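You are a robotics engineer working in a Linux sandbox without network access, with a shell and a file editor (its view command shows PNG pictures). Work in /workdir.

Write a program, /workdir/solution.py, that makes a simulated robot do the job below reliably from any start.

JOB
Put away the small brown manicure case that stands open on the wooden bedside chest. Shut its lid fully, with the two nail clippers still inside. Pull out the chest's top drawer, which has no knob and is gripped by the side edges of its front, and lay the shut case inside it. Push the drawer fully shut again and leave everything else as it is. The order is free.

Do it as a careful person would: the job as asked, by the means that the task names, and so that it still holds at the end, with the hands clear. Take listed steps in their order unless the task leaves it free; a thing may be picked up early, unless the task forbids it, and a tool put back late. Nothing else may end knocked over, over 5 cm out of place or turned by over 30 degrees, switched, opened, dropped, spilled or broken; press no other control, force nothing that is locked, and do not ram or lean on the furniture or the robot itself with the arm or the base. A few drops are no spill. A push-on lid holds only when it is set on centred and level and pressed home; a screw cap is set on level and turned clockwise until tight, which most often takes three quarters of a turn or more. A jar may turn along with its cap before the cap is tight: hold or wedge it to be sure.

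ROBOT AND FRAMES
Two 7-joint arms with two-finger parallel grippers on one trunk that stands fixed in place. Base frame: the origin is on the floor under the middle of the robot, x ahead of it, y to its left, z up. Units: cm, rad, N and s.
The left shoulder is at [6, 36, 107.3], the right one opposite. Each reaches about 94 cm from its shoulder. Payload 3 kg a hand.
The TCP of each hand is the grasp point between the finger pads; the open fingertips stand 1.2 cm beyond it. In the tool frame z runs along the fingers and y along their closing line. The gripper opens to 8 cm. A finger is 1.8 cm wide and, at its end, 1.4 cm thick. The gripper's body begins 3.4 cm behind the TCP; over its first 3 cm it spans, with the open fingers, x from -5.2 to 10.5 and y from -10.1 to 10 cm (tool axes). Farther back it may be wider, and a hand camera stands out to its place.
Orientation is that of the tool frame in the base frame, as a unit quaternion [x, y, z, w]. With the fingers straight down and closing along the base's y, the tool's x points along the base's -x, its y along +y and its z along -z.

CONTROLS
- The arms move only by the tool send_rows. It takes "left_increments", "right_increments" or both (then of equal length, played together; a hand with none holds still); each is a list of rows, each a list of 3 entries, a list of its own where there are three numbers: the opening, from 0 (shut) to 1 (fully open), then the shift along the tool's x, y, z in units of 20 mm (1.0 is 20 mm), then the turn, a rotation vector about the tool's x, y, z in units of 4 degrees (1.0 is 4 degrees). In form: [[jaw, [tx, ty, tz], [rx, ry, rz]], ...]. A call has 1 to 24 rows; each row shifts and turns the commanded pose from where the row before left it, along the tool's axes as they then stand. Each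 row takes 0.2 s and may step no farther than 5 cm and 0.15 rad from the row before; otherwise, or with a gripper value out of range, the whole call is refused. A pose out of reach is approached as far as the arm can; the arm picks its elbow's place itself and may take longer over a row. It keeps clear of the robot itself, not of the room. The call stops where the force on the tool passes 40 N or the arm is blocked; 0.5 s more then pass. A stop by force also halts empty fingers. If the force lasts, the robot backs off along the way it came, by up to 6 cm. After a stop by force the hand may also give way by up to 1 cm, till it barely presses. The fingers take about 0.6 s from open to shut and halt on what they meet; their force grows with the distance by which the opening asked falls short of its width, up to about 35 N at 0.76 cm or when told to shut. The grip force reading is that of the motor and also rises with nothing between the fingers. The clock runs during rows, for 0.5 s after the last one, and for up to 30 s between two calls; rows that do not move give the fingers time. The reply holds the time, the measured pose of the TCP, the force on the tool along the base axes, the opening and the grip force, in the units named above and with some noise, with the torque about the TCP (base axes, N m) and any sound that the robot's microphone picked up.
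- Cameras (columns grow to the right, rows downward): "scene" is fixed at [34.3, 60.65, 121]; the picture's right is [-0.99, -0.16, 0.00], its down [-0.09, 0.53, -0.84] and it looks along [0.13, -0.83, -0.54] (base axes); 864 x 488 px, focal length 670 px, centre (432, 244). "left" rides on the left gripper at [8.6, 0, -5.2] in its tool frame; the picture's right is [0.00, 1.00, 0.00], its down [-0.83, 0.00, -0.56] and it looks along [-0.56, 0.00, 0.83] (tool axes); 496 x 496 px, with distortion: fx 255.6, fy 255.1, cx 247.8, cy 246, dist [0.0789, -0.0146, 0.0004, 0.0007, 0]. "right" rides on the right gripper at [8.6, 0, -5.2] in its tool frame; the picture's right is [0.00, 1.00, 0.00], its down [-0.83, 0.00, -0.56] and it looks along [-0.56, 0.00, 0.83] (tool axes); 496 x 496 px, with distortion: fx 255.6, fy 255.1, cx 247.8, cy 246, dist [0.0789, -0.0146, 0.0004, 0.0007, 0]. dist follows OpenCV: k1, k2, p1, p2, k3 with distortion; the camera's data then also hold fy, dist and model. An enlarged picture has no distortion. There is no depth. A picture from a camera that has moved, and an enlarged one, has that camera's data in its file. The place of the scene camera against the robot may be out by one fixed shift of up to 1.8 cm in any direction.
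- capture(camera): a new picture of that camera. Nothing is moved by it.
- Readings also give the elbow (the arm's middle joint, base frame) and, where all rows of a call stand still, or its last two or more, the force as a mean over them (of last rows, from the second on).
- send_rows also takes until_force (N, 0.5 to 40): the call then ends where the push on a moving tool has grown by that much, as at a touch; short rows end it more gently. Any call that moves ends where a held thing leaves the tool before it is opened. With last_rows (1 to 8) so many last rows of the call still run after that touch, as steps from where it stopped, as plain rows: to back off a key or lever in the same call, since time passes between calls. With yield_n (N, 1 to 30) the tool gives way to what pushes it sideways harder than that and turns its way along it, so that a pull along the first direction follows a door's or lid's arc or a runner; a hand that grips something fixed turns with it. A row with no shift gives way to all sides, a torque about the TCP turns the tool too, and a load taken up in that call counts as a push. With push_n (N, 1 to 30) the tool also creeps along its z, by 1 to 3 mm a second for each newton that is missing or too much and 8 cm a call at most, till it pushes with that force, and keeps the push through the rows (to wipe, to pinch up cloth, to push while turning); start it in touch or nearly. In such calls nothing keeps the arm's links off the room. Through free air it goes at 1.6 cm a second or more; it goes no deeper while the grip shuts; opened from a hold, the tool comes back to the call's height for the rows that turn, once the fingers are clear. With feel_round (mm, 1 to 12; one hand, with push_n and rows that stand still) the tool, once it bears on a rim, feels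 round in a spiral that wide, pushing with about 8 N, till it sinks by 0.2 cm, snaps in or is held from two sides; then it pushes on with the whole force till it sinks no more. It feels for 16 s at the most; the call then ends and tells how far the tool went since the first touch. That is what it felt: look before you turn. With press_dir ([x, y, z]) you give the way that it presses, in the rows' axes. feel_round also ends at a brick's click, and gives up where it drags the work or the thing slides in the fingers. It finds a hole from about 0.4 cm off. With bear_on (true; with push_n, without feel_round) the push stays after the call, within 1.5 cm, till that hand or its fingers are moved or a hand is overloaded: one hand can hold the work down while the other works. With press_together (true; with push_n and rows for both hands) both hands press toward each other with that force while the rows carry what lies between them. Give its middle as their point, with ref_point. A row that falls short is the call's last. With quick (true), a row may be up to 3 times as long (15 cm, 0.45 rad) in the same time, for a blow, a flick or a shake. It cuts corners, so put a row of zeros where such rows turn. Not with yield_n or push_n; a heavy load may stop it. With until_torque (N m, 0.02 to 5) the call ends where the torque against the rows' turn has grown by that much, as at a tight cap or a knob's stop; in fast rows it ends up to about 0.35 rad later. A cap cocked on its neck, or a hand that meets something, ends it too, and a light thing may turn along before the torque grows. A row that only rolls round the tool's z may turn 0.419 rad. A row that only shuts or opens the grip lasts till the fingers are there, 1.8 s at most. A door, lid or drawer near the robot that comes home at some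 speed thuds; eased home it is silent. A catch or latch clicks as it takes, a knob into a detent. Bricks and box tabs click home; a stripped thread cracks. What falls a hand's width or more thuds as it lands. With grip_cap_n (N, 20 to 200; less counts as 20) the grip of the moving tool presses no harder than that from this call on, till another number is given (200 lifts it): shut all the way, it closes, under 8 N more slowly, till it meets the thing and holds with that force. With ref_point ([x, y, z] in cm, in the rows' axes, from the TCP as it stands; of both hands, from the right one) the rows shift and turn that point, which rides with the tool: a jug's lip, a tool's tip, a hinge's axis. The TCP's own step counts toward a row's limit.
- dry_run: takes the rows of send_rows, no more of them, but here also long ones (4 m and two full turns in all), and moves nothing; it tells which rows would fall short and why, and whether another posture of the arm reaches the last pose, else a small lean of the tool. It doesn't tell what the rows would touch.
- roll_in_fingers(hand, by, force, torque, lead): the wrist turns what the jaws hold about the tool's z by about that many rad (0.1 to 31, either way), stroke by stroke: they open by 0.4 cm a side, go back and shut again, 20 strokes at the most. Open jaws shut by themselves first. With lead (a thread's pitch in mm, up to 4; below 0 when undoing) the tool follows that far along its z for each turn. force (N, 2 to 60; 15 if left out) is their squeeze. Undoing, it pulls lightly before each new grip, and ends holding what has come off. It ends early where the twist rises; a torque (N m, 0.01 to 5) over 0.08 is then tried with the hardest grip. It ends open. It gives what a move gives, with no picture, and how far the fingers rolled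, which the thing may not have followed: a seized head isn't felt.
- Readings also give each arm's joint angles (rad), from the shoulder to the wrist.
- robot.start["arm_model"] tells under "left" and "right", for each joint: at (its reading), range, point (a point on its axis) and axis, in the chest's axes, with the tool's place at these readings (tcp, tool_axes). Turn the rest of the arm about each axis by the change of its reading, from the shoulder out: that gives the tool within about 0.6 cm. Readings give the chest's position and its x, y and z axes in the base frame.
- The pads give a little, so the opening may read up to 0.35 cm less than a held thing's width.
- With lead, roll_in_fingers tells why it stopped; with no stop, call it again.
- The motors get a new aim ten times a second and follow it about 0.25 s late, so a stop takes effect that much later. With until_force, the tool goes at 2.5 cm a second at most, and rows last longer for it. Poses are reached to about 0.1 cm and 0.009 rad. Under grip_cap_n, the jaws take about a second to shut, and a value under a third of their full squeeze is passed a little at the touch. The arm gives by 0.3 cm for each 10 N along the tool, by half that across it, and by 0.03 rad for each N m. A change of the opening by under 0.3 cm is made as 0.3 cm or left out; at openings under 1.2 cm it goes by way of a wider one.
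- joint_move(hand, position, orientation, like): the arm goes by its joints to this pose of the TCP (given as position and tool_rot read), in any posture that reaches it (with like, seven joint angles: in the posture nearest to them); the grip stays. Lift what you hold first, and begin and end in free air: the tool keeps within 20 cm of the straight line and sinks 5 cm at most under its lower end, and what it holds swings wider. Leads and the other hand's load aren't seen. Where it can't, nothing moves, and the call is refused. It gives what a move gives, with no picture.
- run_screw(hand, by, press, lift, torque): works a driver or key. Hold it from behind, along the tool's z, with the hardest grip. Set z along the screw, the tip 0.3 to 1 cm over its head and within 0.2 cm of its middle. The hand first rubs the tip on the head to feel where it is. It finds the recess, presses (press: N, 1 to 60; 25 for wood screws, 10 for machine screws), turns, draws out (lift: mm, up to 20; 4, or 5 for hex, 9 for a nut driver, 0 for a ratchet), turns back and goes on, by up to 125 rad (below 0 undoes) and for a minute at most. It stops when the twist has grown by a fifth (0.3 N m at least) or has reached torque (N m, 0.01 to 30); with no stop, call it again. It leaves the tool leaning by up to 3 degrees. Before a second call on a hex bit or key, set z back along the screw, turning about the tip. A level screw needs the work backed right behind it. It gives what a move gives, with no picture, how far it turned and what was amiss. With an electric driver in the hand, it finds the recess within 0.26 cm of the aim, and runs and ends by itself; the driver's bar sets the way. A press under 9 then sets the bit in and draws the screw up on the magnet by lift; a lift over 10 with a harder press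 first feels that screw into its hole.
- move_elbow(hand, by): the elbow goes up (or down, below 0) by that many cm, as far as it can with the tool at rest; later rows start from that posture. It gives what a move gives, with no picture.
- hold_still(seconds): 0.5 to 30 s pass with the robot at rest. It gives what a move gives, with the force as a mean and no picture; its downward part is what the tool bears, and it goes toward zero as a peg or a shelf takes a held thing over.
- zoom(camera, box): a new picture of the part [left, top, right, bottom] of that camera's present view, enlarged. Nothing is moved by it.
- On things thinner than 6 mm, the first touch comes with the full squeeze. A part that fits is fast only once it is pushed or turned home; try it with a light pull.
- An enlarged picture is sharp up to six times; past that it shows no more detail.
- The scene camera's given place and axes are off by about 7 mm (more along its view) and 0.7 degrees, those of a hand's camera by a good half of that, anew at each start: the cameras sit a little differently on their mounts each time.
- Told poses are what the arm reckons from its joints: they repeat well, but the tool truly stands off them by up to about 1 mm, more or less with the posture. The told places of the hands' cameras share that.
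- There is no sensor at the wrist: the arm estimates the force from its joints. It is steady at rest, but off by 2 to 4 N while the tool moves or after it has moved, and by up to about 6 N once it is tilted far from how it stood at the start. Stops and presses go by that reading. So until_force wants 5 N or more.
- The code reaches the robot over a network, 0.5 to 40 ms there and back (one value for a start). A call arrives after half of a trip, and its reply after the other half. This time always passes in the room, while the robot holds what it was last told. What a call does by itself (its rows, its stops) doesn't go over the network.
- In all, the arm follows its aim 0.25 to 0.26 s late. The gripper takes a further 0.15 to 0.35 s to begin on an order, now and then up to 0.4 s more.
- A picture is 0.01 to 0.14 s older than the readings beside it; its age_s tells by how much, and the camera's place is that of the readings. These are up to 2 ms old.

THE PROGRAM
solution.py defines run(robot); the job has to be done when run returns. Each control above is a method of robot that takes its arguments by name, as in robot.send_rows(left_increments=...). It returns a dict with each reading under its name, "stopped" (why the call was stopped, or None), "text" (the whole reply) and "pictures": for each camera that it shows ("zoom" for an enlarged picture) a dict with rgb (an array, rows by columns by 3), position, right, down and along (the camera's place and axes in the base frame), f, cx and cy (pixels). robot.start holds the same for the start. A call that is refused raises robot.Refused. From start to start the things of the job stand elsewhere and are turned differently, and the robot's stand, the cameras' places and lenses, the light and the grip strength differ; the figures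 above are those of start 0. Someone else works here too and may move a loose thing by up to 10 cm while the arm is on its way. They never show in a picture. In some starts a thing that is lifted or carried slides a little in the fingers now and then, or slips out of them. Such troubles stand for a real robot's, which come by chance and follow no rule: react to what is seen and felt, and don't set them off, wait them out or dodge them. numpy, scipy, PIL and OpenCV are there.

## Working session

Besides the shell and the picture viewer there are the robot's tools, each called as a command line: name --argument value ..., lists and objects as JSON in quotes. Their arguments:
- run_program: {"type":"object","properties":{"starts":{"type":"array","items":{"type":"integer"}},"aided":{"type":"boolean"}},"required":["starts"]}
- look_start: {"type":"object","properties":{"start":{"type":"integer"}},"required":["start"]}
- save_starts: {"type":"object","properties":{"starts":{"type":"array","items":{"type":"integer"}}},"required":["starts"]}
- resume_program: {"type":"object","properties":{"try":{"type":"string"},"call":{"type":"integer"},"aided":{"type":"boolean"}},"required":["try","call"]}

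Start 0 reads:
time_s: 0.0
left_position: [59.5, 8.23, 88.04]
left_tool_rot: [0.0, 1.0, 0.0, 0.0]
left_force: [0.0, 0.0, 0.0]
left_ft_torque: [0.0, 0.0, 0.0]
left_opening: 8.0
left_finger_force: 0.2
left_joint angles: [0.4, 0.421, 0.082, 2.021, -0.052, 0.7, 0.513]
left_elbow: [24.59, 27.4, 132.81]
right_position: [53.59, -44.07, 87.44]
right_tool_rot: [0.0, 1.0, 0.0, 0.0]
right_force: [0.0, 0.0, 0.0]
right_ft_torque: [0.0, 0.0, 0.0]
right_opening: 8.0
right_finger_force: 0.0
right_joint angles: [-0.113, 0.157, -0.052, 2.459, 0.014, 0.525, -0.178]
right_elbow: [18.91, -37.9, 137.2]
chest position: [-0.0, 0.0, 107.3]
chest axes: [[1.0, 0.0, 0.0], [0.0, 1.0, 0.0], [0.0, 0.0, 1.0]]
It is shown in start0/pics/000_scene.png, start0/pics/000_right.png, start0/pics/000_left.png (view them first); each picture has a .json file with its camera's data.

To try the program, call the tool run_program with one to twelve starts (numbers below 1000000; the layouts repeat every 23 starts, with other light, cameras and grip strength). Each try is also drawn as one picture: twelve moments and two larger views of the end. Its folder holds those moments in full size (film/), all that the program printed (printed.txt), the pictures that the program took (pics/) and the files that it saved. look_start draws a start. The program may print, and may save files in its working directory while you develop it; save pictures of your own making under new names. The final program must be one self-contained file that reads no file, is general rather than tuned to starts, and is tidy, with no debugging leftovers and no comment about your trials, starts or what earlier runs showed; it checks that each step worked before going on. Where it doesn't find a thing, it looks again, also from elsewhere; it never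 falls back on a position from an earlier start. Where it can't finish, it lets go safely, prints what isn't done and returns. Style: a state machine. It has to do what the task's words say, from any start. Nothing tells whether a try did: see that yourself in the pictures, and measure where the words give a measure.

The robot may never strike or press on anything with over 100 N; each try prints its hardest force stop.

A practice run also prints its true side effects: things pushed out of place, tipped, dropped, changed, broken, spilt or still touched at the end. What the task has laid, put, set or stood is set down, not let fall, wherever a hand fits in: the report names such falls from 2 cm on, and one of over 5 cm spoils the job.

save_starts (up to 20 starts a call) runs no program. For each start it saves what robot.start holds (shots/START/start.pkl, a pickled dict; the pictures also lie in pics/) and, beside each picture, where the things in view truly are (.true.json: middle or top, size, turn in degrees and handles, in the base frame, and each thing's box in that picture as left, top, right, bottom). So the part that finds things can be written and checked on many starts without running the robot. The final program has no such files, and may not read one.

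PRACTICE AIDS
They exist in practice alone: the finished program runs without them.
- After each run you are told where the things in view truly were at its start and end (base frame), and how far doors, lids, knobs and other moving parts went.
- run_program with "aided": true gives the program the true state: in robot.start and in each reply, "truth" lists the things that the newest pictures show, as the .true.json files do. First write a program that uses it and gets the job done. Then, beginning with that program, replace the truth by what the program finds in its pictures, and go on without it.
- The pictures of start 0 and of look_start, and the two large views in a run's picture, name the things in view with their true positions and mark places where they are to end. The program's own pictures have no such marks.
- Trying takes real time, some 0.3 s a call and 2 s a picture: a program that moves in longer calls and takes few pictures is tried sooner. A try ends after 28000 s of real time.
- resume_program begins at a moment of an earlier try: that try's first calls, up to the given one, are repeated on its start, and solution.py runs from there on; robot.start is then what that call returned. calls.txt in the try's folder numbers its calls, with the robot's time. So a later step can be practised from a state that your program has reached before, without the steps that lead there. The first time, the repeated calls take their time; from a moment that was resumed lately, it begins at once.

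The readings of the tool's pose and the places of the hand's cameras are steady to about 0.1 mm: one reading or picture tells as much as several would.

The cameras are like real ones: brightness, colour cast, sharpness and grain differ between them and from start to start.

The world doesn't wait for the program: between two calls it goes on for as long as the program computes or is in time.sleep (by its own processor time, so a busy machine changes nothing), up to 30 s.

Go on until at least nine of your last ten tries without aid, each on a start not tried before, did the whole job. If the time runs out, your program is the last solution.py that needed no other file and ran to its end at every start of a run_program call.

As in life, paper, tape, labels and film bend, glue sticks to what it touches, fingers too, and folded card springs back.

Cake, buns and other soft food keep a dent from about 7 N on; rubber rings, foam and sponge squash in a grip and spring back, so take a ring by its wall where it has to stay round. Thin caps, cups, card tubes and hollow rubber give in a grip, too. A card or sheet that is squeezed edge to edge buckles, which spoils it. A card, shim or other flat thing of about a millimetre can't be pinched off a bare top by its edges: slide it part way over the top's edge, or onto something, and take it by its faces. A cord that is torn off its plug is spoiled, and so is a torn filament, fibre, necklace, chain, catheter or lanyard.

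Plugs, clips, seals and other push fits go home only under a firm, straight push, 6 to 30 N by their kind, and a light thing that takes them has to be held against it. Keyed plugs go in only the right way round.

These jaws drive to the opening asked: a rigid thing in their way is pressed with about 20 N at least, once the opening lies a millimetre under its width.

```bash
cd /workdir; ls -laR . | head -50; cat start0/pics/*.json; nproc; free -g; python3 -c "import cv2, scipy, numpy; print(cv2.__version__, scipy.__version__, numpy.__version__)"
```

```text
.:
total 16
drwxr-xr-x  4 agent agent 4096 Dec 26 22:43 .
drwxr-xr-x 22 root  root  4096 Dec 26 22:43 ..
drwxr-xr-x  2 agent agent 4096 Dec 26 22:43 pics
drwxr-xr-x  3 agent agent 4096 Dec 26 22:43 start0

./pics:
total 8
drwxr-xr-x 2 agent agent 4096 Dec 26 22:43 .
drwxr-xr-x 4 agent agent 4096 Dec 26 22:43 ..

./start0:
total 12
drwxr-xr-x 3 agent agent 4096 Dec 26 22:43 .
drwxr-xr-x 4 agent agent 4096 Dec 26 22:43 ..
drwxr-xr-x 2 agent agent 4096 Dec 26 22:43 pics

./start0/pics:
total 1204
drwxr-xr-x 2 agent agent   4096 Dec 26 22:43 .
drwxr-xr-x 3 agent agent   4096 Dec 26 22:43 ..
-rw-r--r-- 1 agent agent    271 Jan  1  1970 000_left.json
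-rw-r--r-- 1 agent agent 348959 Jan  1  1970 000_left.png
-rw-r--r-- 1 agent agent    269 Jan  1  1970 000_right.json
-rw-r--r-- 1 agent agent 337988 Jan  1  1970 000_right.png
-rw-r--r-- 1 agent agent    194 Jan  1  1970 000_scene.json
-rw-r--r-- 1 agent agent 516270 Jan  1  1970 000_scene.png
{"position": [50.91, 8.12, 93.33], "right": [0.0021, 1.0, -0.0009], "down": [0.8266, -0.0012, 0.5629], "along": [0.5629, -0.0019, -0.8266], "f": 255.6, "cx": 247.8, "cy": 246.0, "fy": 255.1, "dist": [0.0789, -0.0146, 0.0004, 0.0007, 0], "model": "radial", "age_s": 0.028}{"position": [44.82, -44.02, 92.68], "right": [0.0014, 1.0, -0.0014], "down": [0.827, -0.0004, 0.5622], "along": [0.5622, -0.002, -0.827], "f": 255.6, "cx": 247.8, "cy": 246.0, "fy": 255.1, "dist": [0.0789, -0.0146, 0.0004, 0.0007, 0], "model": "radial", "age_s": 0.04}{"position": [34.3, 60.65, 121.0], "right": [-0.9876, -0.1572, 0.0], "down": [-0.085, 0.5339, -0.8413], "along": [0.1323, -0.8308, -0.5406], "f": 670.4, "cx": 432.0, "cy": 244.0, "age_s": 0.029}2
               total        used        free      shared  buff/cache   available
Mem:               3           0           3           0           0           3
Swap:              0           0           0
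4.12.0 1.16.1 2.3.5
```

View /workdir/start0/pics/000_scene.png

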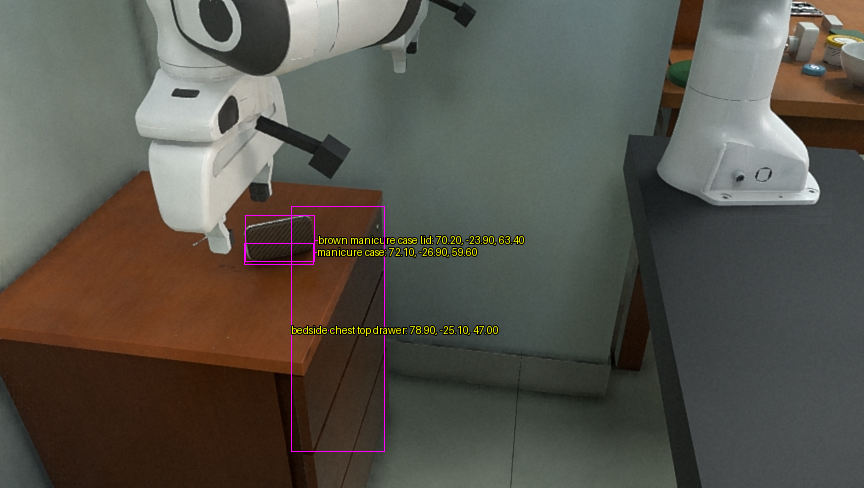

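View /workdir/start0/pics/000_right.png

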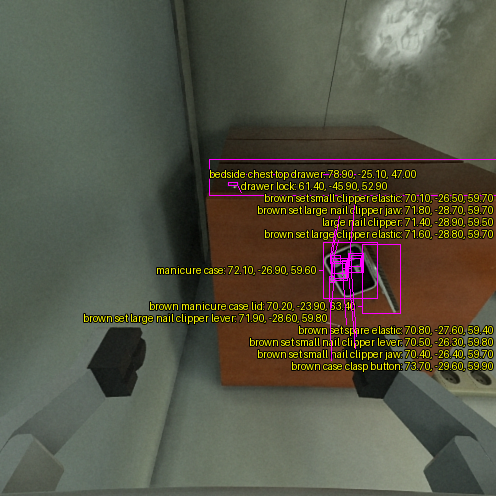

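View /workdir/start0/pics/000_left.png

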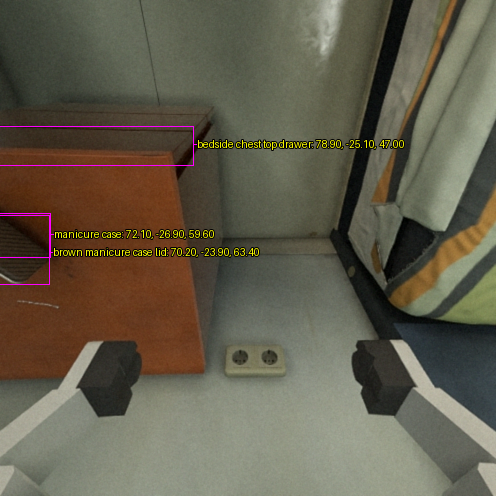

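save_starts --starts '[0,1,2,3,4,5,6,7,8,9,10,11]'

```text
shots/0: start.pkl, pics/000_scene.true.json, pics/000_right.true.json, pics/000_left.true.json
shots/1: start.pkl, pics/000_scene.true.json, pics/000_right.true.json, pics/000_left.true.json
shots/2: start.pkl, pics/000_scene.true.json, pics/000_right.true.json, pics/000_left.true.json
shots/3: start.pkl, pics/000_scene.true.json, pics/000_right.true.json, pics/000_left.true.json
shots/4: start.pkl, pics/000_scene.true.json, pics/000_right.true.json, pics/000_left.true.json
shots/5: start.pkl, pics/000_scene.true.json, pics/000_right.true.json, pics/000_left.true.json
shots/6: start.pkl, pics/000_scene.true.json, pics/000_right.true.json, pics/000_left.true.json
shots/7: start.pkl, pics/000_scene.true.json, pics/000_right.true.json, pics/000_left.true.json
shots/8: start.pkl, pics/000_scene.true.json, pics/000_right.true.json, pics/000_left.true.json
shots/9: start.pkl, pics/000_scene.true.json, pics/000_right.true.json, pics/000_left.true.json
shots/10: start.pkl, pics/000_scene.true.json, pics/000_right.true.json, pics/000_left.true.json
shots/11: start.pkl, pics/000_scene.true.json, pics/000_right.true.json, pics/000_left.true.json
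```

```bash
cd /workdir; ls shots/0 shots/0/pics; cat shots/0/pics/000_right.true.json; echo; cat shots/0/pics/000_scene.true.json; echo; python3 -c "
import pickle
d=pickle.load(open('shots/0/start.pkl','rb'))
for k,v in d.items():
    if k=='pictures':
        for c,p in v.items(): print(c,{a:(b if a!='rgb' else b.shape) for a,b in p.items()})
    else: print(k,':',v)
"
```

```text
shots/0:
pics
start.pkl

shots/0/pics:
000_left.json
000_left.png
000_left.true.json
000_right.json
000_right.png
000_right.true.json
000_scene.json
000_scene.png
000_scene.true.json
{"time_s": 0.0, "things": [{"name": "brown manicure case lid", "centre": [70.2, -23.9, 63.4], "handles": [[70.5, -24.4, 66.2]], "moves": "turns", "axis": [-0.85, -0.53, 0.0], "pivot": [70.4, -24.2, 60.1], "now": 85.1, "shut_open": [0.0, 180.0], "box": [362, 244, 400, 313]}, {"name": "bedside chest top drawer", "centre": [78.9, -25.1, 47.0], "handles": [[60.8, -2.5, 51.2], [60.8, -49.0, 51.2]], "moves": "slides", "axis": [-1.0, 0.0, 0.0], "now": 0.0, "shut_open": [0.0, 33.0], "box": [209, 159, 502, 195]}, {"name": "manicure case", "centre": [72.1, -26.9, 59.6], "size": [10.5, 6.0, 1.0], "yaw": 32.0, "tilt": 0, "foot_top_z": [59.1, 60.1], "box": [323, 242, 377, 298]}, {"name": "drawer lock", "centre": [61.4, -45.9, 52.9], "moves": "turns", "axis": [1.0, 0.0, 0.0], "pivot": [60.0, -46.3, 52.9], "now": -0.0, "shut_open": [0.0, 90.0], "box": [228, 182, 237, 185]}, {"name": "brown set large clipper elastic", "centre": [71.6, -28.8, 59.7], "moves": "slides", "axis": [0.0, 0.0, 1.0], "now": 0.24, "shut_open": [0.0, 0.6], "box": [332, 263, 345, 273]}, {"name": "large nail clipper", "centre": [71.4, -28.9, 59.5], "size": [5.2, 1.3, 0.2], "yaw": 32.0, "tilt": 0, "foot_top_z": [59.4, 59.6], "box": [330, 255, 340, 263]}, {"name":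 "brown set large nail clipper lever", "centre": [71.9, -28.6, 59.8], "handles": [[70.5, -29.5, 59.7]], "moves": "turns", "axis": [-0.53, 0.85, 0.0], "pivot": [73.1, -27.9, 59.9], "now": -0.0, "shut_open": [0.0, 174.0], "box": [334, 261, 346, 278]}, {"name": "brown set large nail clipper jaw", "centre": [71.8, -28.7, 59.7], "moves": "turns", "axis": [-0.53, 0.85, 0.0], "pivot": [69.9, -29.9, 59.5], "now": -0.0, "shut_open": [0.0, 2.0], "box": [331, 258, 347, 280]}, {"name": "brown set small clipper elastic", "centre": [70.1, -26.5, 59.7], "moves": "slides", "axis": [0.0, 0.0, 1.0], "now": 0.24, "shut_open": [0.0, 0.6], "box": [349, 258, 360, 266]}, {"name": "brown set spare elastic", "centre": [70.8, -27.6, 59.4], "moves": "slides", "axis": [0.0, 0.0, 1.0], "now": -0.0, "shut_open": [0.0, 0.6], "box": [342, 260, 351, 268]}, {"name": "brown set small nail clipper lever", "centre": [70.5, -26.3, 59.8], "handles": [[69.2, -27.1, 59.7]], "moves": "turns", "axis": [-0.53, 0.85, 0.0], "pivot": [71.6, -25.6, 59.9], "now": -0.0, "shut_open": [0.0, 174.0], "box": [351, 255, 361, 272]}, {"name": "brown set small nail clipper jaw", "centre": [70.4, -26.4, 59.7], "moves": "turns", "axis": [-0.53, 0.85, 0.0], "pivot": [68.6, -27.5, 59.5], "now": -0.0, "shut_open": [0.0, 2.0], "box": [348, 253, 363, 272]}, {"name": "brown case clasp button", "centre": [73.7, -29.6, 59.9], "handles": [[73.9, -29.9, 59.9]], "moves": "slides", "axis": [-0.53, 0.85, 0.0], "now": -0.0, "shut_open": [0.0, 0.2], "box": [329, 276, 334, 282]}]}
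{"time_s": 0.0, "things": [{"name": "brown manicure case lid", "centre": [70.2, -23.9, 63.4], "handles": [[70.5, -24.4, 66.2]], "moves": "turns", "axis": [-0.85, -0.53, 0.0], "pivot": [70.4, -24.2, 60.1], "now": 85.1, "shut_open": [0.0, 180.0], "box": [245, 215, 314, 261]}, {"name": "bedside chest top drawer", "centre": [78.9, -25.1, 47.0], "handles": [[60.8, -2.5, 51.2], [60.8, -49.0, 51.2]], "moves": "slides", "axis": [-1.0, 0.0, 0.0], "now": 0.0, "shut_open": [0.0, 33.0], "box": [291, 206, 384, 451]}, {"name": "manicure case", "centre": [72.1, -26.9, 59.6], "size": [10.5, 6.0, 1.0], "yaw": 32.0, "tilt": 0, "foot_top_z": [59.1, 60.1], "box": [244, 243, 313, 264]}, {"name": "drawer lock", "centre": [61.4, -45.9, 52.9], "moves": "turns", "axis": [1.0, 0.0, 0.0], "pivot": [60.0, -46.3, 52.9], "now": -0.0, "shut_open": [0.0, 90.0]}, {"name": "brown set large clipper elastic", "centre": [71.6, -28.8, 59.7], "moves": "slides", "axis": [0.0, 0.0, 1.0], "now": 0.24, "shut_open": [0.0, 0.6]}, {"name": "large nail clipper", "centre": [71.4, -28.9, 59.5], "size": [5.2, 1.3, 0.2], "yaw": 32.0, "tilt": 0, "foot_top_z": [59.4, 59.6]}, {"name": "brown set large nail clipper lever", "centre": [71.9, -28.6, 59.8], "handles": [[70.5, -29.5, 59.7]], "moves": "turns", "axis": [-0.53, 0.85, 0.0], "pivot": [73.1, -27.9, 59.9], "now": -0.0, "shut_open": [0.0, 174.0]}, {"name": "brown set large nail clipper jaw", "centre": [71.8, -28.7, 59.7], "moves": "turns", "axis": [-0.53, 0.85, 0.0], "pivot": [69.9, -29.9, 59.5], "now": -0.0, "shut_open": [0.0, 2.0]}, {"name": "brown set small clipper elastic", "centre": [70.1, -26.5, 59.7], "moves": "slides", "axis": [0.0, 0.0, 1.0], "now": 0.24, "shut_open": [0.0, 0.6]}, {"name": "brown set spare elastic", "centre": [70.8, -27.6, 59.4], "moves": "slides",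 "axis": [0.0, 0.0, 1.0], "now": -0.0, "shut_open": [0.0, 0.6]}, {"name": "brown set small nail clipper lever", "centre": [70.5, -26.3, 59.8], "handles": [[69.2, -27.1, 59.7]], "moves": "turns", "axis": [-0.53, 0.85, 0.0], "pivot": [71.6, -25.6, 59.9], "now": -0.0, "shut_open": [0.0, 174.0]}, {"name": "brown set small nail clipper jaw", "centre": [70.4, -26.4, 59.7], "moves": "turns", "axis": [-0.53, 0.85, 0.0], "pivot": [68.6, -27.5, 59.5], "now": -0.0, "shut_open": [0.0, 2.0]}, {"name": "brown case clasp button", "centre": [73.7, -29.6, 59.9], "handles": [[73.9, -29.9, 59.9]], "moves": "slides", "axis": [-0.53, 0.85, 0.0], "now": -0.0, "shut_open": [0.0, 0.2]}]}
stopped : None
text : time_s: 0.0
left_position: [59.5, 8.23, 88.04]
left_tool_rot: [0.0, 1.0, 0.0, 0.0]
left_force: [0.0, 0.0, 0.0]
left_ft_torque: [0.0, 0.0, 0.0]
left_opening: 8.0
left_finger_force: 0.2
left_joint angles: [0.4, 0.421, 0.082, 2.021, -0.052, 0.7, 0.513]
left_elbow: [24.59, 27.4, 132.81]
right_position: [53.59, -44.07, 87.44]
right_tool_rot: [0.0, 1.0, 0.0, 0.0]
right_force: [0.0, 0.0, 0.0]
right_ft_torque: [0.0, 0.0, 0.0]
right_opening: 8.0
right_finger_force: 0.0
right_joint angles: [-0.113, 0.157, -0.052, 2.459, 0.014, 0.525, -0.178]
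right_elbow: [18.91, -37.9, 137.2]
chest position: [-0.0, 0.0, 107.3]
chest axes: [[1.0, 0.0, 0.0], [0.0, 1.0, 0.0], [0.0, 0.0, 1.0]]
time_s : 0.0
left_position : [59.5, 8.23, 88.04]
left_tool_rot : [0.0, 1.0, 0.0, 0.0]
left_force : [0.0, 0.0, 0.0]
left_ft_torque : [0.0, 0.0, 0.0]
left_opening : 8.0
left_finger_force : 0.2
left_joint angles : [0.4, 0.421, 0.082, 2.021, -0.052, 0.7, 0.513]
left_elbow : [24.59, 27.4, 132.81]
right_position : [53.59, -44.07, 87.44]
right_tool_rot : [0.0, 1.0, 0.0, 0.0]
right_force : [0.0, 0.0, 0.0]
right_ft_torque : [0.0, 0.0, 0.0]
right_opening : 8.0
right_finger_force : 0.0
right_joint angles : [-0.113, 0.157, -0.052, 2.459, 0.014, 0.525, -0.178]
right_elbow : [18.91, -37.9, 137.2]
chest position : [-0.0, 0.0, 107.3]
chest axes : [[1.0, 0.0, 0.0], [0.0, 1.0, 0.0], [0.0, 0.0, 1.0]]
scene {'position': array([ 34.3 ,  60.65, 121.  ]), 'right': array([-0.9876, -0.1572,  0.    ]), 'down': array([-0.085 ,  0.5339, -0.8413]), 'along': array([ 0.1323, -0.8308, -0.5406]), 'f': 670.4, 'cx': 432.0, 'cy': 244.0, 'age_s': 0.029, 'rgb': (488, 864, 3)}
right {'position': array([ 44.82, -44.02,  92.68]), 'right': array([ 0.0014,  1.    , -0.0014]), 'down': array([ 8.270e-01, -4.000e-04,  5.622e-01]), 'along': array([ 0.5622, -0.002 , -0.827 ]), 'f': 255.6, 'cx': 247.8, 'cy': 246.0, 'fy': 255.1, 'dist': array([ 0.0789, -0.0146,  0.0004,  0.0007,  0.    ]), 'model': 'radial', 'age_s': 0.04, 'rgb': (496, 496, 3)}
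left {'position': array([50.91,  8.12, 93.33]), 'right': array([ 2.1e-03,  1.0e+00, -9.0e-04]), 'down': array([ 0.8266, -0.0012,  0.5629]), 'along': array([ 0.5629, -0.0019, -0.8266]), 'f': 255.6, 'cx': 247.8, 'cy': 246.0, 'fy': 255.1, 'dist': array([ 0.0789, -0.0146,  0.0004,  0.0007,  0.    ]), 'model': 'radial', 'age_s': 0.028, 'rgb': (496, 496, 3)}
arm_model : {'left': {'at': [0.39898, 0.42132, 0.08203, 2.02144, -0.05219, 0.7004, 0.51295], 'range': [[-2.86234, 2.86234], [-1.72788, 1.72788], [-2.86234, 2.86234], [0.10472, 3.03687], [-2.86234, 2.86234], [-0.57596, 3.12414], [-3.64774, 2.07694]], 'point': [[6.0, 36.0, 0.0], [6.0, 36.0, 0.0], [17.91, 30.98, 28.84], [24.56, 27.44, 25.48], [51.82, 12.55, 1.44], [51.82, 12.55, 1.44], [59.49, 8.22, -9.26]], 'axis': [[0.0, 0.0, -1.0], [0.3885, 0.9214, 0.0], [-0.3768, 0.1589, -0.9126], [0.4562, 0.8893, -0.0335], [-0.5616, 0.3169, 0.7643], [0.4916, 0.8708, 0.0001], [-0.0004, 0.0001, 1.0]], 'slides': [False, False, False, False, False, False, False], 'tcp': [59.49, 8.22, -19.26], 'tool_axes': [[-1.0, 0.0009, -0.0004], [0.0009, 1.0, -0.0001], [0.0004, -0.0001, -1.0]]}, 'right': {'at': [-0.11414, 0.15691, -0.05219, 2.45969, 0.01449, 0.52552, -0.17802], 'range': [[-2.86234, 2.86234], [-1.72788, 1.72788], [-2.86234, 2.86234], [0.10472, 3.03687], [-2.86234, 2.86234], [-0.57596, 3.12414], [-3.64774, 2.07694]], 'point': [[6.0, -36.0, 0.0], [6.0, -36.0, 0.0], [10.91, -36.56, 31.21], [18.94, -37.92, 29.92], [44.93, -42.51, 0.84], [44.93, -42.51, 0.84], [53.59, -44.08, -9.86]], 'axis': [[0.0, 0.0, 1.0], [0.1139, 0.9935, 0.0], [0.1553, -0.0178, 0.9877], [0.165, 0.9863, -0.0082], [0.4934, -0.0897, -0.8652], [0.1774, 0.9841, -0.0009], [-0.0004, -0.0008, -1.0]], 'slides': [False, False, False, False, False, False, False], 'tcp': [53.59, -44.08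, -19.86], 'tool_axes': [[-1.0, 0.0004, 0.0004], [0.0004, 1.0, -0.0008], [-0.0004, -0.0008, -1.0]]}}
```

save_starts --starts '[12,13,14,15,16,17,18,19,20,21,22]'

```text
shots/12: start.pkl, pics/000_scene.true.json, pics/000_right.true.json, pics/000_left.true.json
shots/13: start.pkl, pics/000_scene.true.json, pics/000_right.true.json, pics/000_left.true.json
shots/14: start.pkl, pics/000_scene.true.json, pics/000_right.true.json, pics/000_left.true.json
shots/15: start.pkl, pics/000_scene.true.json, pics/000_right.true.json, pics/000_left.true.json
shots/16: start.pkl, pics/000_scene.true.json, pics/000_right.true.json, pics/000_left.true.json
shots/17: start.pkl, pics/000_scene.true.json, pics/000_right.true.json, pics/000_left.true.json
shots/18: start.pkl, pics/000_scene.true.json, pics/000_right.true.json, pics/000_left.true.json
shots/19: start.pkl, pics/000_scene.true.json, pics/000_right.true.json, pics/000_left.true.json
shots/20: start.pkl, pics/000_scene.true.json, pics/000_right.true.json, pics/000_left.true.json
shots/21: start.pkl, pics/000_scene.true.json, pics/000_right.true.json, pics/000_left.true.json
shots/22: start.pkl, pics/000_scene.true.json, pics/000_right.true.json, pics/000_left.true.json
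```

```bash
cd /workdir; cat > summ.py <<'E'
import pickle,json,glob,numpy as np
for s in range(23):
    d=pickle.load(open(f'shots/{s}/start.pkl','rb'))
    T={}
    for c in ['scene','left','right']:
        for t in json.load(open(f'shots/{s}/pics/000_{c}.true.json'))['things']:
            T[t['name']]=t
    cs=T.get('manicure case');l=T.get('brown manicure case lid');dr=T.get('bedside chest top drawer')
    print(s,'L',d['left_position'],'R',d['right_position'],'ch',d['chest position'], 'sc',d['pictures']['scene']['position'])
    print('    case',cs and (cs['centre'],cs['size'],cs['yaw']),'lid',l and (l['now'],l['axis'],l['pivot']))
    print('    dr',dr and (dr['centre'],dr['handles'],dr['axis'],dr['shut_open'],dr['now']), [n for n in T if not n.startswith('brown') and n not in ('manicure case','bedside chest top drawer','drawer lock','large nail clipper')])
E
python3 summ.py
python3 -c "
from PIL import Image
for name,rng in (('a',range(0,6)),('b',range(6,12)),('c',range(12,18)),('d',range(18,23))):
    W=Image.new('RGB',((432+2*244)*2,244*3))
    for i,s in enumerate(rng):
        x=(i%2)*(432+488);y=(i//2)*244
        W.paste(Image.open(f'shots/{s}/pics/000_scene.png').resize((432,244)),(x,y))
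        W.paste(Image.open(f'shots/{s}/pics/000_left.png').resize((244,244)).rotate(180),(x+432,y))
        W.paste(Image.open(f'shots/{s}/pics/000_right.png').resize((244,244)).rotate(180),(x+432+244,y))
    W.save(f'pics/ov_{name}.png')
"
```

```text
0 L [59.5, 8.23, 88.04] R [53.59, -44.07, 87.44] ch [-0.0, 0.0, 107.3] sc [ 34.3   60.65 121.  ]
    case ([72.1, -26.9, 59.6], [10.5, 6.0, 1.0], 32.0) lid (85.1, [-0.85, -0.53, 0.0], [70.4, -24.2, 60.1])
    dr ([78.9, -25.1, 47.0], [[60.8, -2.5, 51.2], [60.8, -49.0, 51.2]], [-1.0, 0.0, 0.0], [0.0, 33.0], 0.0) []
1 L [48.12, 6.52, 87.89] R [41.93, -34.64, 83.68] ch [0.02, -0.01, 107.3] sc [ 29.95 100.89 130.97]
    case ([65.0, -18.7, 59.6], [10.5, 6.0, 1.0], -10.0) lid (85.1, [-0.99, 0.17, 0.0], [65.5, -15.6, 60.1])
    dr ([78.9, -15.1, 47.0], [[60.8, 7.5, 51.2], [60.8, -39.0, 51.2]], [-1.0, 0.0, 0.0], [0.0, 33.0], 0.0) ['small nail clipper']
2 L [57.14, 3.67, 90.01] R [46.62, -41.24, 88.17] ch [0.0, -0.0, 107.3] sc [ 69.16  57.22 123.08]
    case ([71.4, -28.9, 59.6], [10.5, 6.0, 1.0], -73.0) lid (85.1, [-0.29, 0.96, 0.0], [74.4, -28.0, 60.1])
    dr ([83.9, -25.1, 47.0], [[65.8, -2.5, 51.2], [65.8, -49.0, 51.2]], [-1.0, 0.0, 0.0], [0.0, 33.0], 0.0) []
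3 L [64.54, 11.98, 84.51] R [49.12, -45.82, 87.36] ch [0.01, 0.0, 107.31] sc [ 18.93  55.94 120.76]
    case ([70.6, -27.1, 59.6], [10.5, 6.0, 1.0], -90.0) lid (85.1, [0.01, 1.0, 0.0], [73.8, -27.1, 60.1])
    dr ([83.9, -25.1, 47.0], [[65.8, -2.5, 51.2], [65.8, -49.0, 51.2]], [-1.0, 0.0, 0.0], [0.0, 33.0], 0.0) []
4 L [51.7, 9.15, 86.29] R [49.09, -45.88, 85.76] ch [-0.01, 0.02, 107.31] sc [ 57.45  50.8  133.72]
    case ([78.6, -29.3, 59.6], [10.5, 6.0, 1.0], -25.0) lid (85.1, [-0.9, 0.43, 0.0], [80.0, -26.4, 60.1])
    dr ([83.9, -25.1, 47.0], [[65.8, -2.5, 51.2], [65.8, -49.0, 51.2]], [-1.0, 0.0, 0.0], [0.0, 33.0], 0.0) ['small nail clipper']
5 L [54.78, 38.85, 82.57] R [56.32, -5.91, 84.79] ch [0.01, 0.01, 107.3] sc [ 49.52 -67.88 118.85]
    case ([77.2, 15.6, 59.6], [10.5, 6.0, 1.0], 19.0) lid (85.1, [-0.94, -0.33, 0.0], [76.1, 18.6, 60.1])
    dr ([84.2, 27.5, 47.0], [[55.4, 30.7, 51.2], [88.3, -2.2, 51.2]], [-0.71, -0.71, 0.0], [0.0, 33.0], 0.0) ['small nail clipper']
6 L [62.14, 13.3, 89.09] R [51.84, -42.82, 85.53] ch [0.0, 0.01, 107.3] sc [ 38.3   62.38 122.63]
    case ([65.2, -24.0, 59.6], [10.5, 6.0, 1.0], -61.0) lid (85.1, [-0.48, 0.88, 0.0], [68.0, -22.5, 60.1])
    dr ([78.9, -20.1, 47.0], [[60.8, 2.5, 51.2], [60.8, -44.0, 51.2]], [-1.0, 0.0, 0.0], [0.0, 33.0], 0.0) []
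7 L [54.68, 1.79, 86.73] R [42.58, -51.99, 85.13] ch [-0.0, 0.01, 107.31] sc [ 74.66  50.99 122.94]
    case ([80.8, -41.4, 59.6], [10.5, 6.0, 1.0], -22.0) lid (85.1, [-0.93, 0.37, 0.0], [82.0, -38.5, 60.1])
    dr ([88.9, -40.1, 47.0], [[70.8, -17.5, 51.2], [70.8, -64.0, 51.2]], [-1.0, 0.0, 0.0], [0.0, 33.0], 0.0) []
8 L [59.61, 30.97, 82.4] R [58.66, -17.13, 82.67] ch [-0.0, 0.0, 107.29] sc [ -0.94  59.51 129.46]
    case ([68.4, 8.1, 59.6], [10.5, 6.0, 1.0], -131.0) lid (85.1, [0.66, 0.75, 0.0], [70.8, 6.0, 60.1])
    dr ([77.1, 20.4, 47.0], [[48.3, 23.6, 51.2], [81.2, -9.3, 51.2]], [-0.71, -0.71, 0.0], [0.0, 33.0], 0.0) []
9 L [60.09, 0.62, 90.26] R [42.82, -35.42, 81.08] ch [0.01, -0.01, 107.3] sc [ 57.9   63.34 168.59]
    case ([78.6, -27.9, 59.6], [10.5, 6.0, 1.0], -58.0) lid (85.1, [-0.52, 0.85, 0.0], [81.3, -26.2, 60.1])
    dr ([83.9, -25.1, 47.0], [[65.8, -2.5, 51.2], [65.8, -49.0, 51.2]], [-1.0, 0.0, 0.0], [0.0, 33.0], 0.0) ['small nail clipper']
10 L [68.06, 13.78, 81.31] R [53.23, -40.99, 87.83] ch [-0.0, 0.0, 107.32] sc [ 59.58 -18.68 162.67]
    case ([67.4, -21.0, 59.6], [10.5, 6.0, 1.0], -171.0) lid (85.1, [0.99, 0.17, 0.0], [67.9, -24.1, 60.1])
    dr ([78.9, -20.1, 47.0], [[60.8, 2.5, 51.2], [60.8, -44.0, 51.2]], [-1.0, 0.0, 0.0], [0.0, 33.0], 0.0) []
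11 L [64.92, 2.86, 85.97] R [52.1, -42.45, 88.93] ch [0.02, 0.01, 107.28] sc [ 30.36  62.85 113.42]
    case ([70.6, -26.1, 59.6], [10.5, 6.0, 1.0], 15.0) lid (85.1, [-0.97, -0.26, 0.0], [69.8, -23.0, 60.1])
    dr ([78.9, -25.1, 47.0], [[60.8, -2.5, 51.2], [60.8, -49.0, 51.2]], [-1.0, 0.0, 0.0], [0.0, 33.0], 0.0) ['small nail clipper']
12 L [60.01, 30.25, 83.49] R [59.27, -11.56, 84.78] ch [0.0, 0.0, 107.32] sc [  6.44 -92.02 141.71]
    case ([70.9, 8.8, 59.6], [10.5, 6.0, 1.0], -138.0) lid (85.1, [0.74, 0.68, 0.0], [73.0, 6.4, 60.1])
    dr ([77.1, 20.4, 47.0], [[48.3, 23.6, 51.2], [81.2, -9.3, 51.2]], [-0.71, -0.71, 0.0], [0.0, 33.0], 0.0) []
13 L [57.96, -0.54, 80.48] R [42.48, -41.51, 81.07] ch [0.0, -0.0, 107.3] sc [ 98.28  11.35 146.64]
    case ([76.7, -41.9, 59.6], [10.5, 6.0, 1.0], 170.0) lid (85.1, [0.98, -0.17, 0.0], [76.2, -45.0, 60.1])
    dr ([88.9, -40.1, 47.0], [[70.8, -17.5, 51.2], [70.8, -64.0, 51.2]], [-1.0, 0.0, 0.0], [0.0, 33.0], 0.0) ['small nail clipper']
14 L [58.48, 10.97, 84.85] R [53.47, -42.34, 84.29] ch [0.01, 0.01, 107.29] sc [ 63.42  80.36 153.7 ]
    case ([71.7, -21.5, 59.6], [10.5, 6.0, 1.0], -152.0) lid (85.1, [0.88, 0.47, 0.0], [73.2, -24.3, 60.1])
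    dr ([78.9, -20.1, 47.0], [[60.8, 2.5, 51.2], [60.8, -44.0, 51.2]], [-1.0, 0.0, 0.0], [0.0, 33.0], 0.0) ['small nail clipper', 'ear pick']
15 L [45.89, 40.15, 90.26] R [52.38, -13.57, 89.94] ch [0.0, -0.0, 107.3] sc [ 37.93 -93.18 141.96]
    case ([75.0, 15.1, 59.6], [10.5, 6.0, 1.0], 111.0) lid (85.0, [0.36, -0.93, 0.0], [72.1, 13.9, 60.1])
    dr ([84.2, 27.5, 47.0], [[55.4, 30.7, 51.2], [88.3, -2.2, 51.2]], [-0.71, -0.71, 0.0], [0.0, 33.0], 0.0) []
16 L [55.72, 32.32, 80.45] R [64.27, -14.71, 80.66] ch [0.01, 0.01, 107.29] sc [ 38.68 -67.06 127.69]
    case ([68.7, 7.4, 59.6], [10.5, 6.0, 1.0], 153.0) lid (85.1, [0.89, -0.46, 0.0], [67.2, 4.6, 60.1])
    dr ([77.1, 20.4, 47.0], [[48.3, 23.6, 51.2], [81.2, -9.3, 51.2]], [-0.71, -0.71, 0.0], [0.0, 33.0], 0.0) ['small nail clipper']
17 L [55.58, 6.12, 79.81] R [51.0, -43.71, 83.5] ch [0.0, 0.01, 107.31] sc [ 37.47  83.25 147.43]
    case ([74.9, -20.9, 59.6], [10.5, 6.0, 1.0], 68.0) lid (85.1, [-0.38, -0.93, 0.0], [72.0, -19.7, 60.1])
    dr ([78.9, -20.1, 47.0], [[60.8, 2.5, 51.2], [60.8, -44.0, 51.2]], [-1.0, 0.0, 0.0], [0.0, 33.0], 0.0) ['small nail clipper']
18 L [52.16, 42.3, 80.97] R [61.12, -9.51, 89.5] ch [0.0, 0.01, 107.29] sc [ 27.12 -67.08 125.2 ]
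    case ([75.1, 15.4, 59.6], [10.5, 6.0, 1.0], 57.0) lid (85.1, [-0.55, -0.84, 0.0], [72.4, 17.1, 60.1])
    dr ([77.1, 20.4, 47.0], [[48.3, 23.6, 51.2], [81.2, -9.3, 51.2]], [-0.71, -0.71, 0.0], [0.0, 33.0], 0.0) ['small nail clipper', 'ear pick']
19 L [51.6, 37.31, 82.09] R [66.55, -17.28, 85.64] ch [0.02, -0.0, 107.3] sc [ 20.24 -47.9  131.86]
    case ([81.3, 18.3, 59.6], [10.5, 6.0, 1.0], -7.0) lid (85.1, [-0.99, 0.12, 0.0], [81.7, 21.5, 60.1])
    dr ([84.2, 27.5, 47.0], [[55.4, 30.7, 51.2], [88.3, -2.2, 51.2]], [-0.71, -0.71, 0.0], [0.0, 33.0], 0.0) []
20 L [59.91, 6.16, 83.25] R [48.01, -35.37, 86.49] ch [-0.01, -0.02, 107.31] sc [ 61.82  62.96 121.  ]
    case ([74.9, -22.6, 59.6], [10.5, 6.0, 1.0], -94.0) lid (85.1, [0.07, 1.0, 0.0], [78.1, -22.8, 60.1])
    dr ([78.9, -20.1, 47.0], [[60.8, 2.5, 51.2], [60.8, -44.0, 51.2]], [-1.0, 0.0, 0.0], [0.0, 33.0], 0.0) ['small nail clipper']
21 L [67.6, 3.35, 83.41] R [52.1, -44.53, 89.98] ch [-0.02, 0.01, 107.31] sc [100.7   69.86 148.95]
    case ([78.4, -26.6, 59.6], [10.5, 6.0, 1.0], -62.0) lid (85.1, [-0.47, 0.88, 0.0], [81.2, -25.1, 60.1])
    dr ([83.9, -25.1, 47.0], [[65.8, -2.5, 51.2], [65.8, -49.0, 51.2]], [-1.0, 0.0, 0.0], [0.0, 33.0], 0.0) ['small nail clipper']
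22 L [57.52, 34.65, 83.17] R [59.86, -5.59, 83.43] ch [0.0, 0.01, 107.3] sc [ 53.39 -64.56 124.32]
    case ([75.8, 16.8, 59.6], [10.5, 6.0, 1.0], -3.0) lid (85.1, [-1.0, 0.04, 0.0], [75.9, 19.9, 60.1])
    dr ([84.2, 27.5, 47.0], [[55.4, 30.7, 51.2], [88.3, -2.2, 51.2]], [-0.71, -0.71, 0.0], [0.0, 33.0], 0.0) ['small nail clipper']
```

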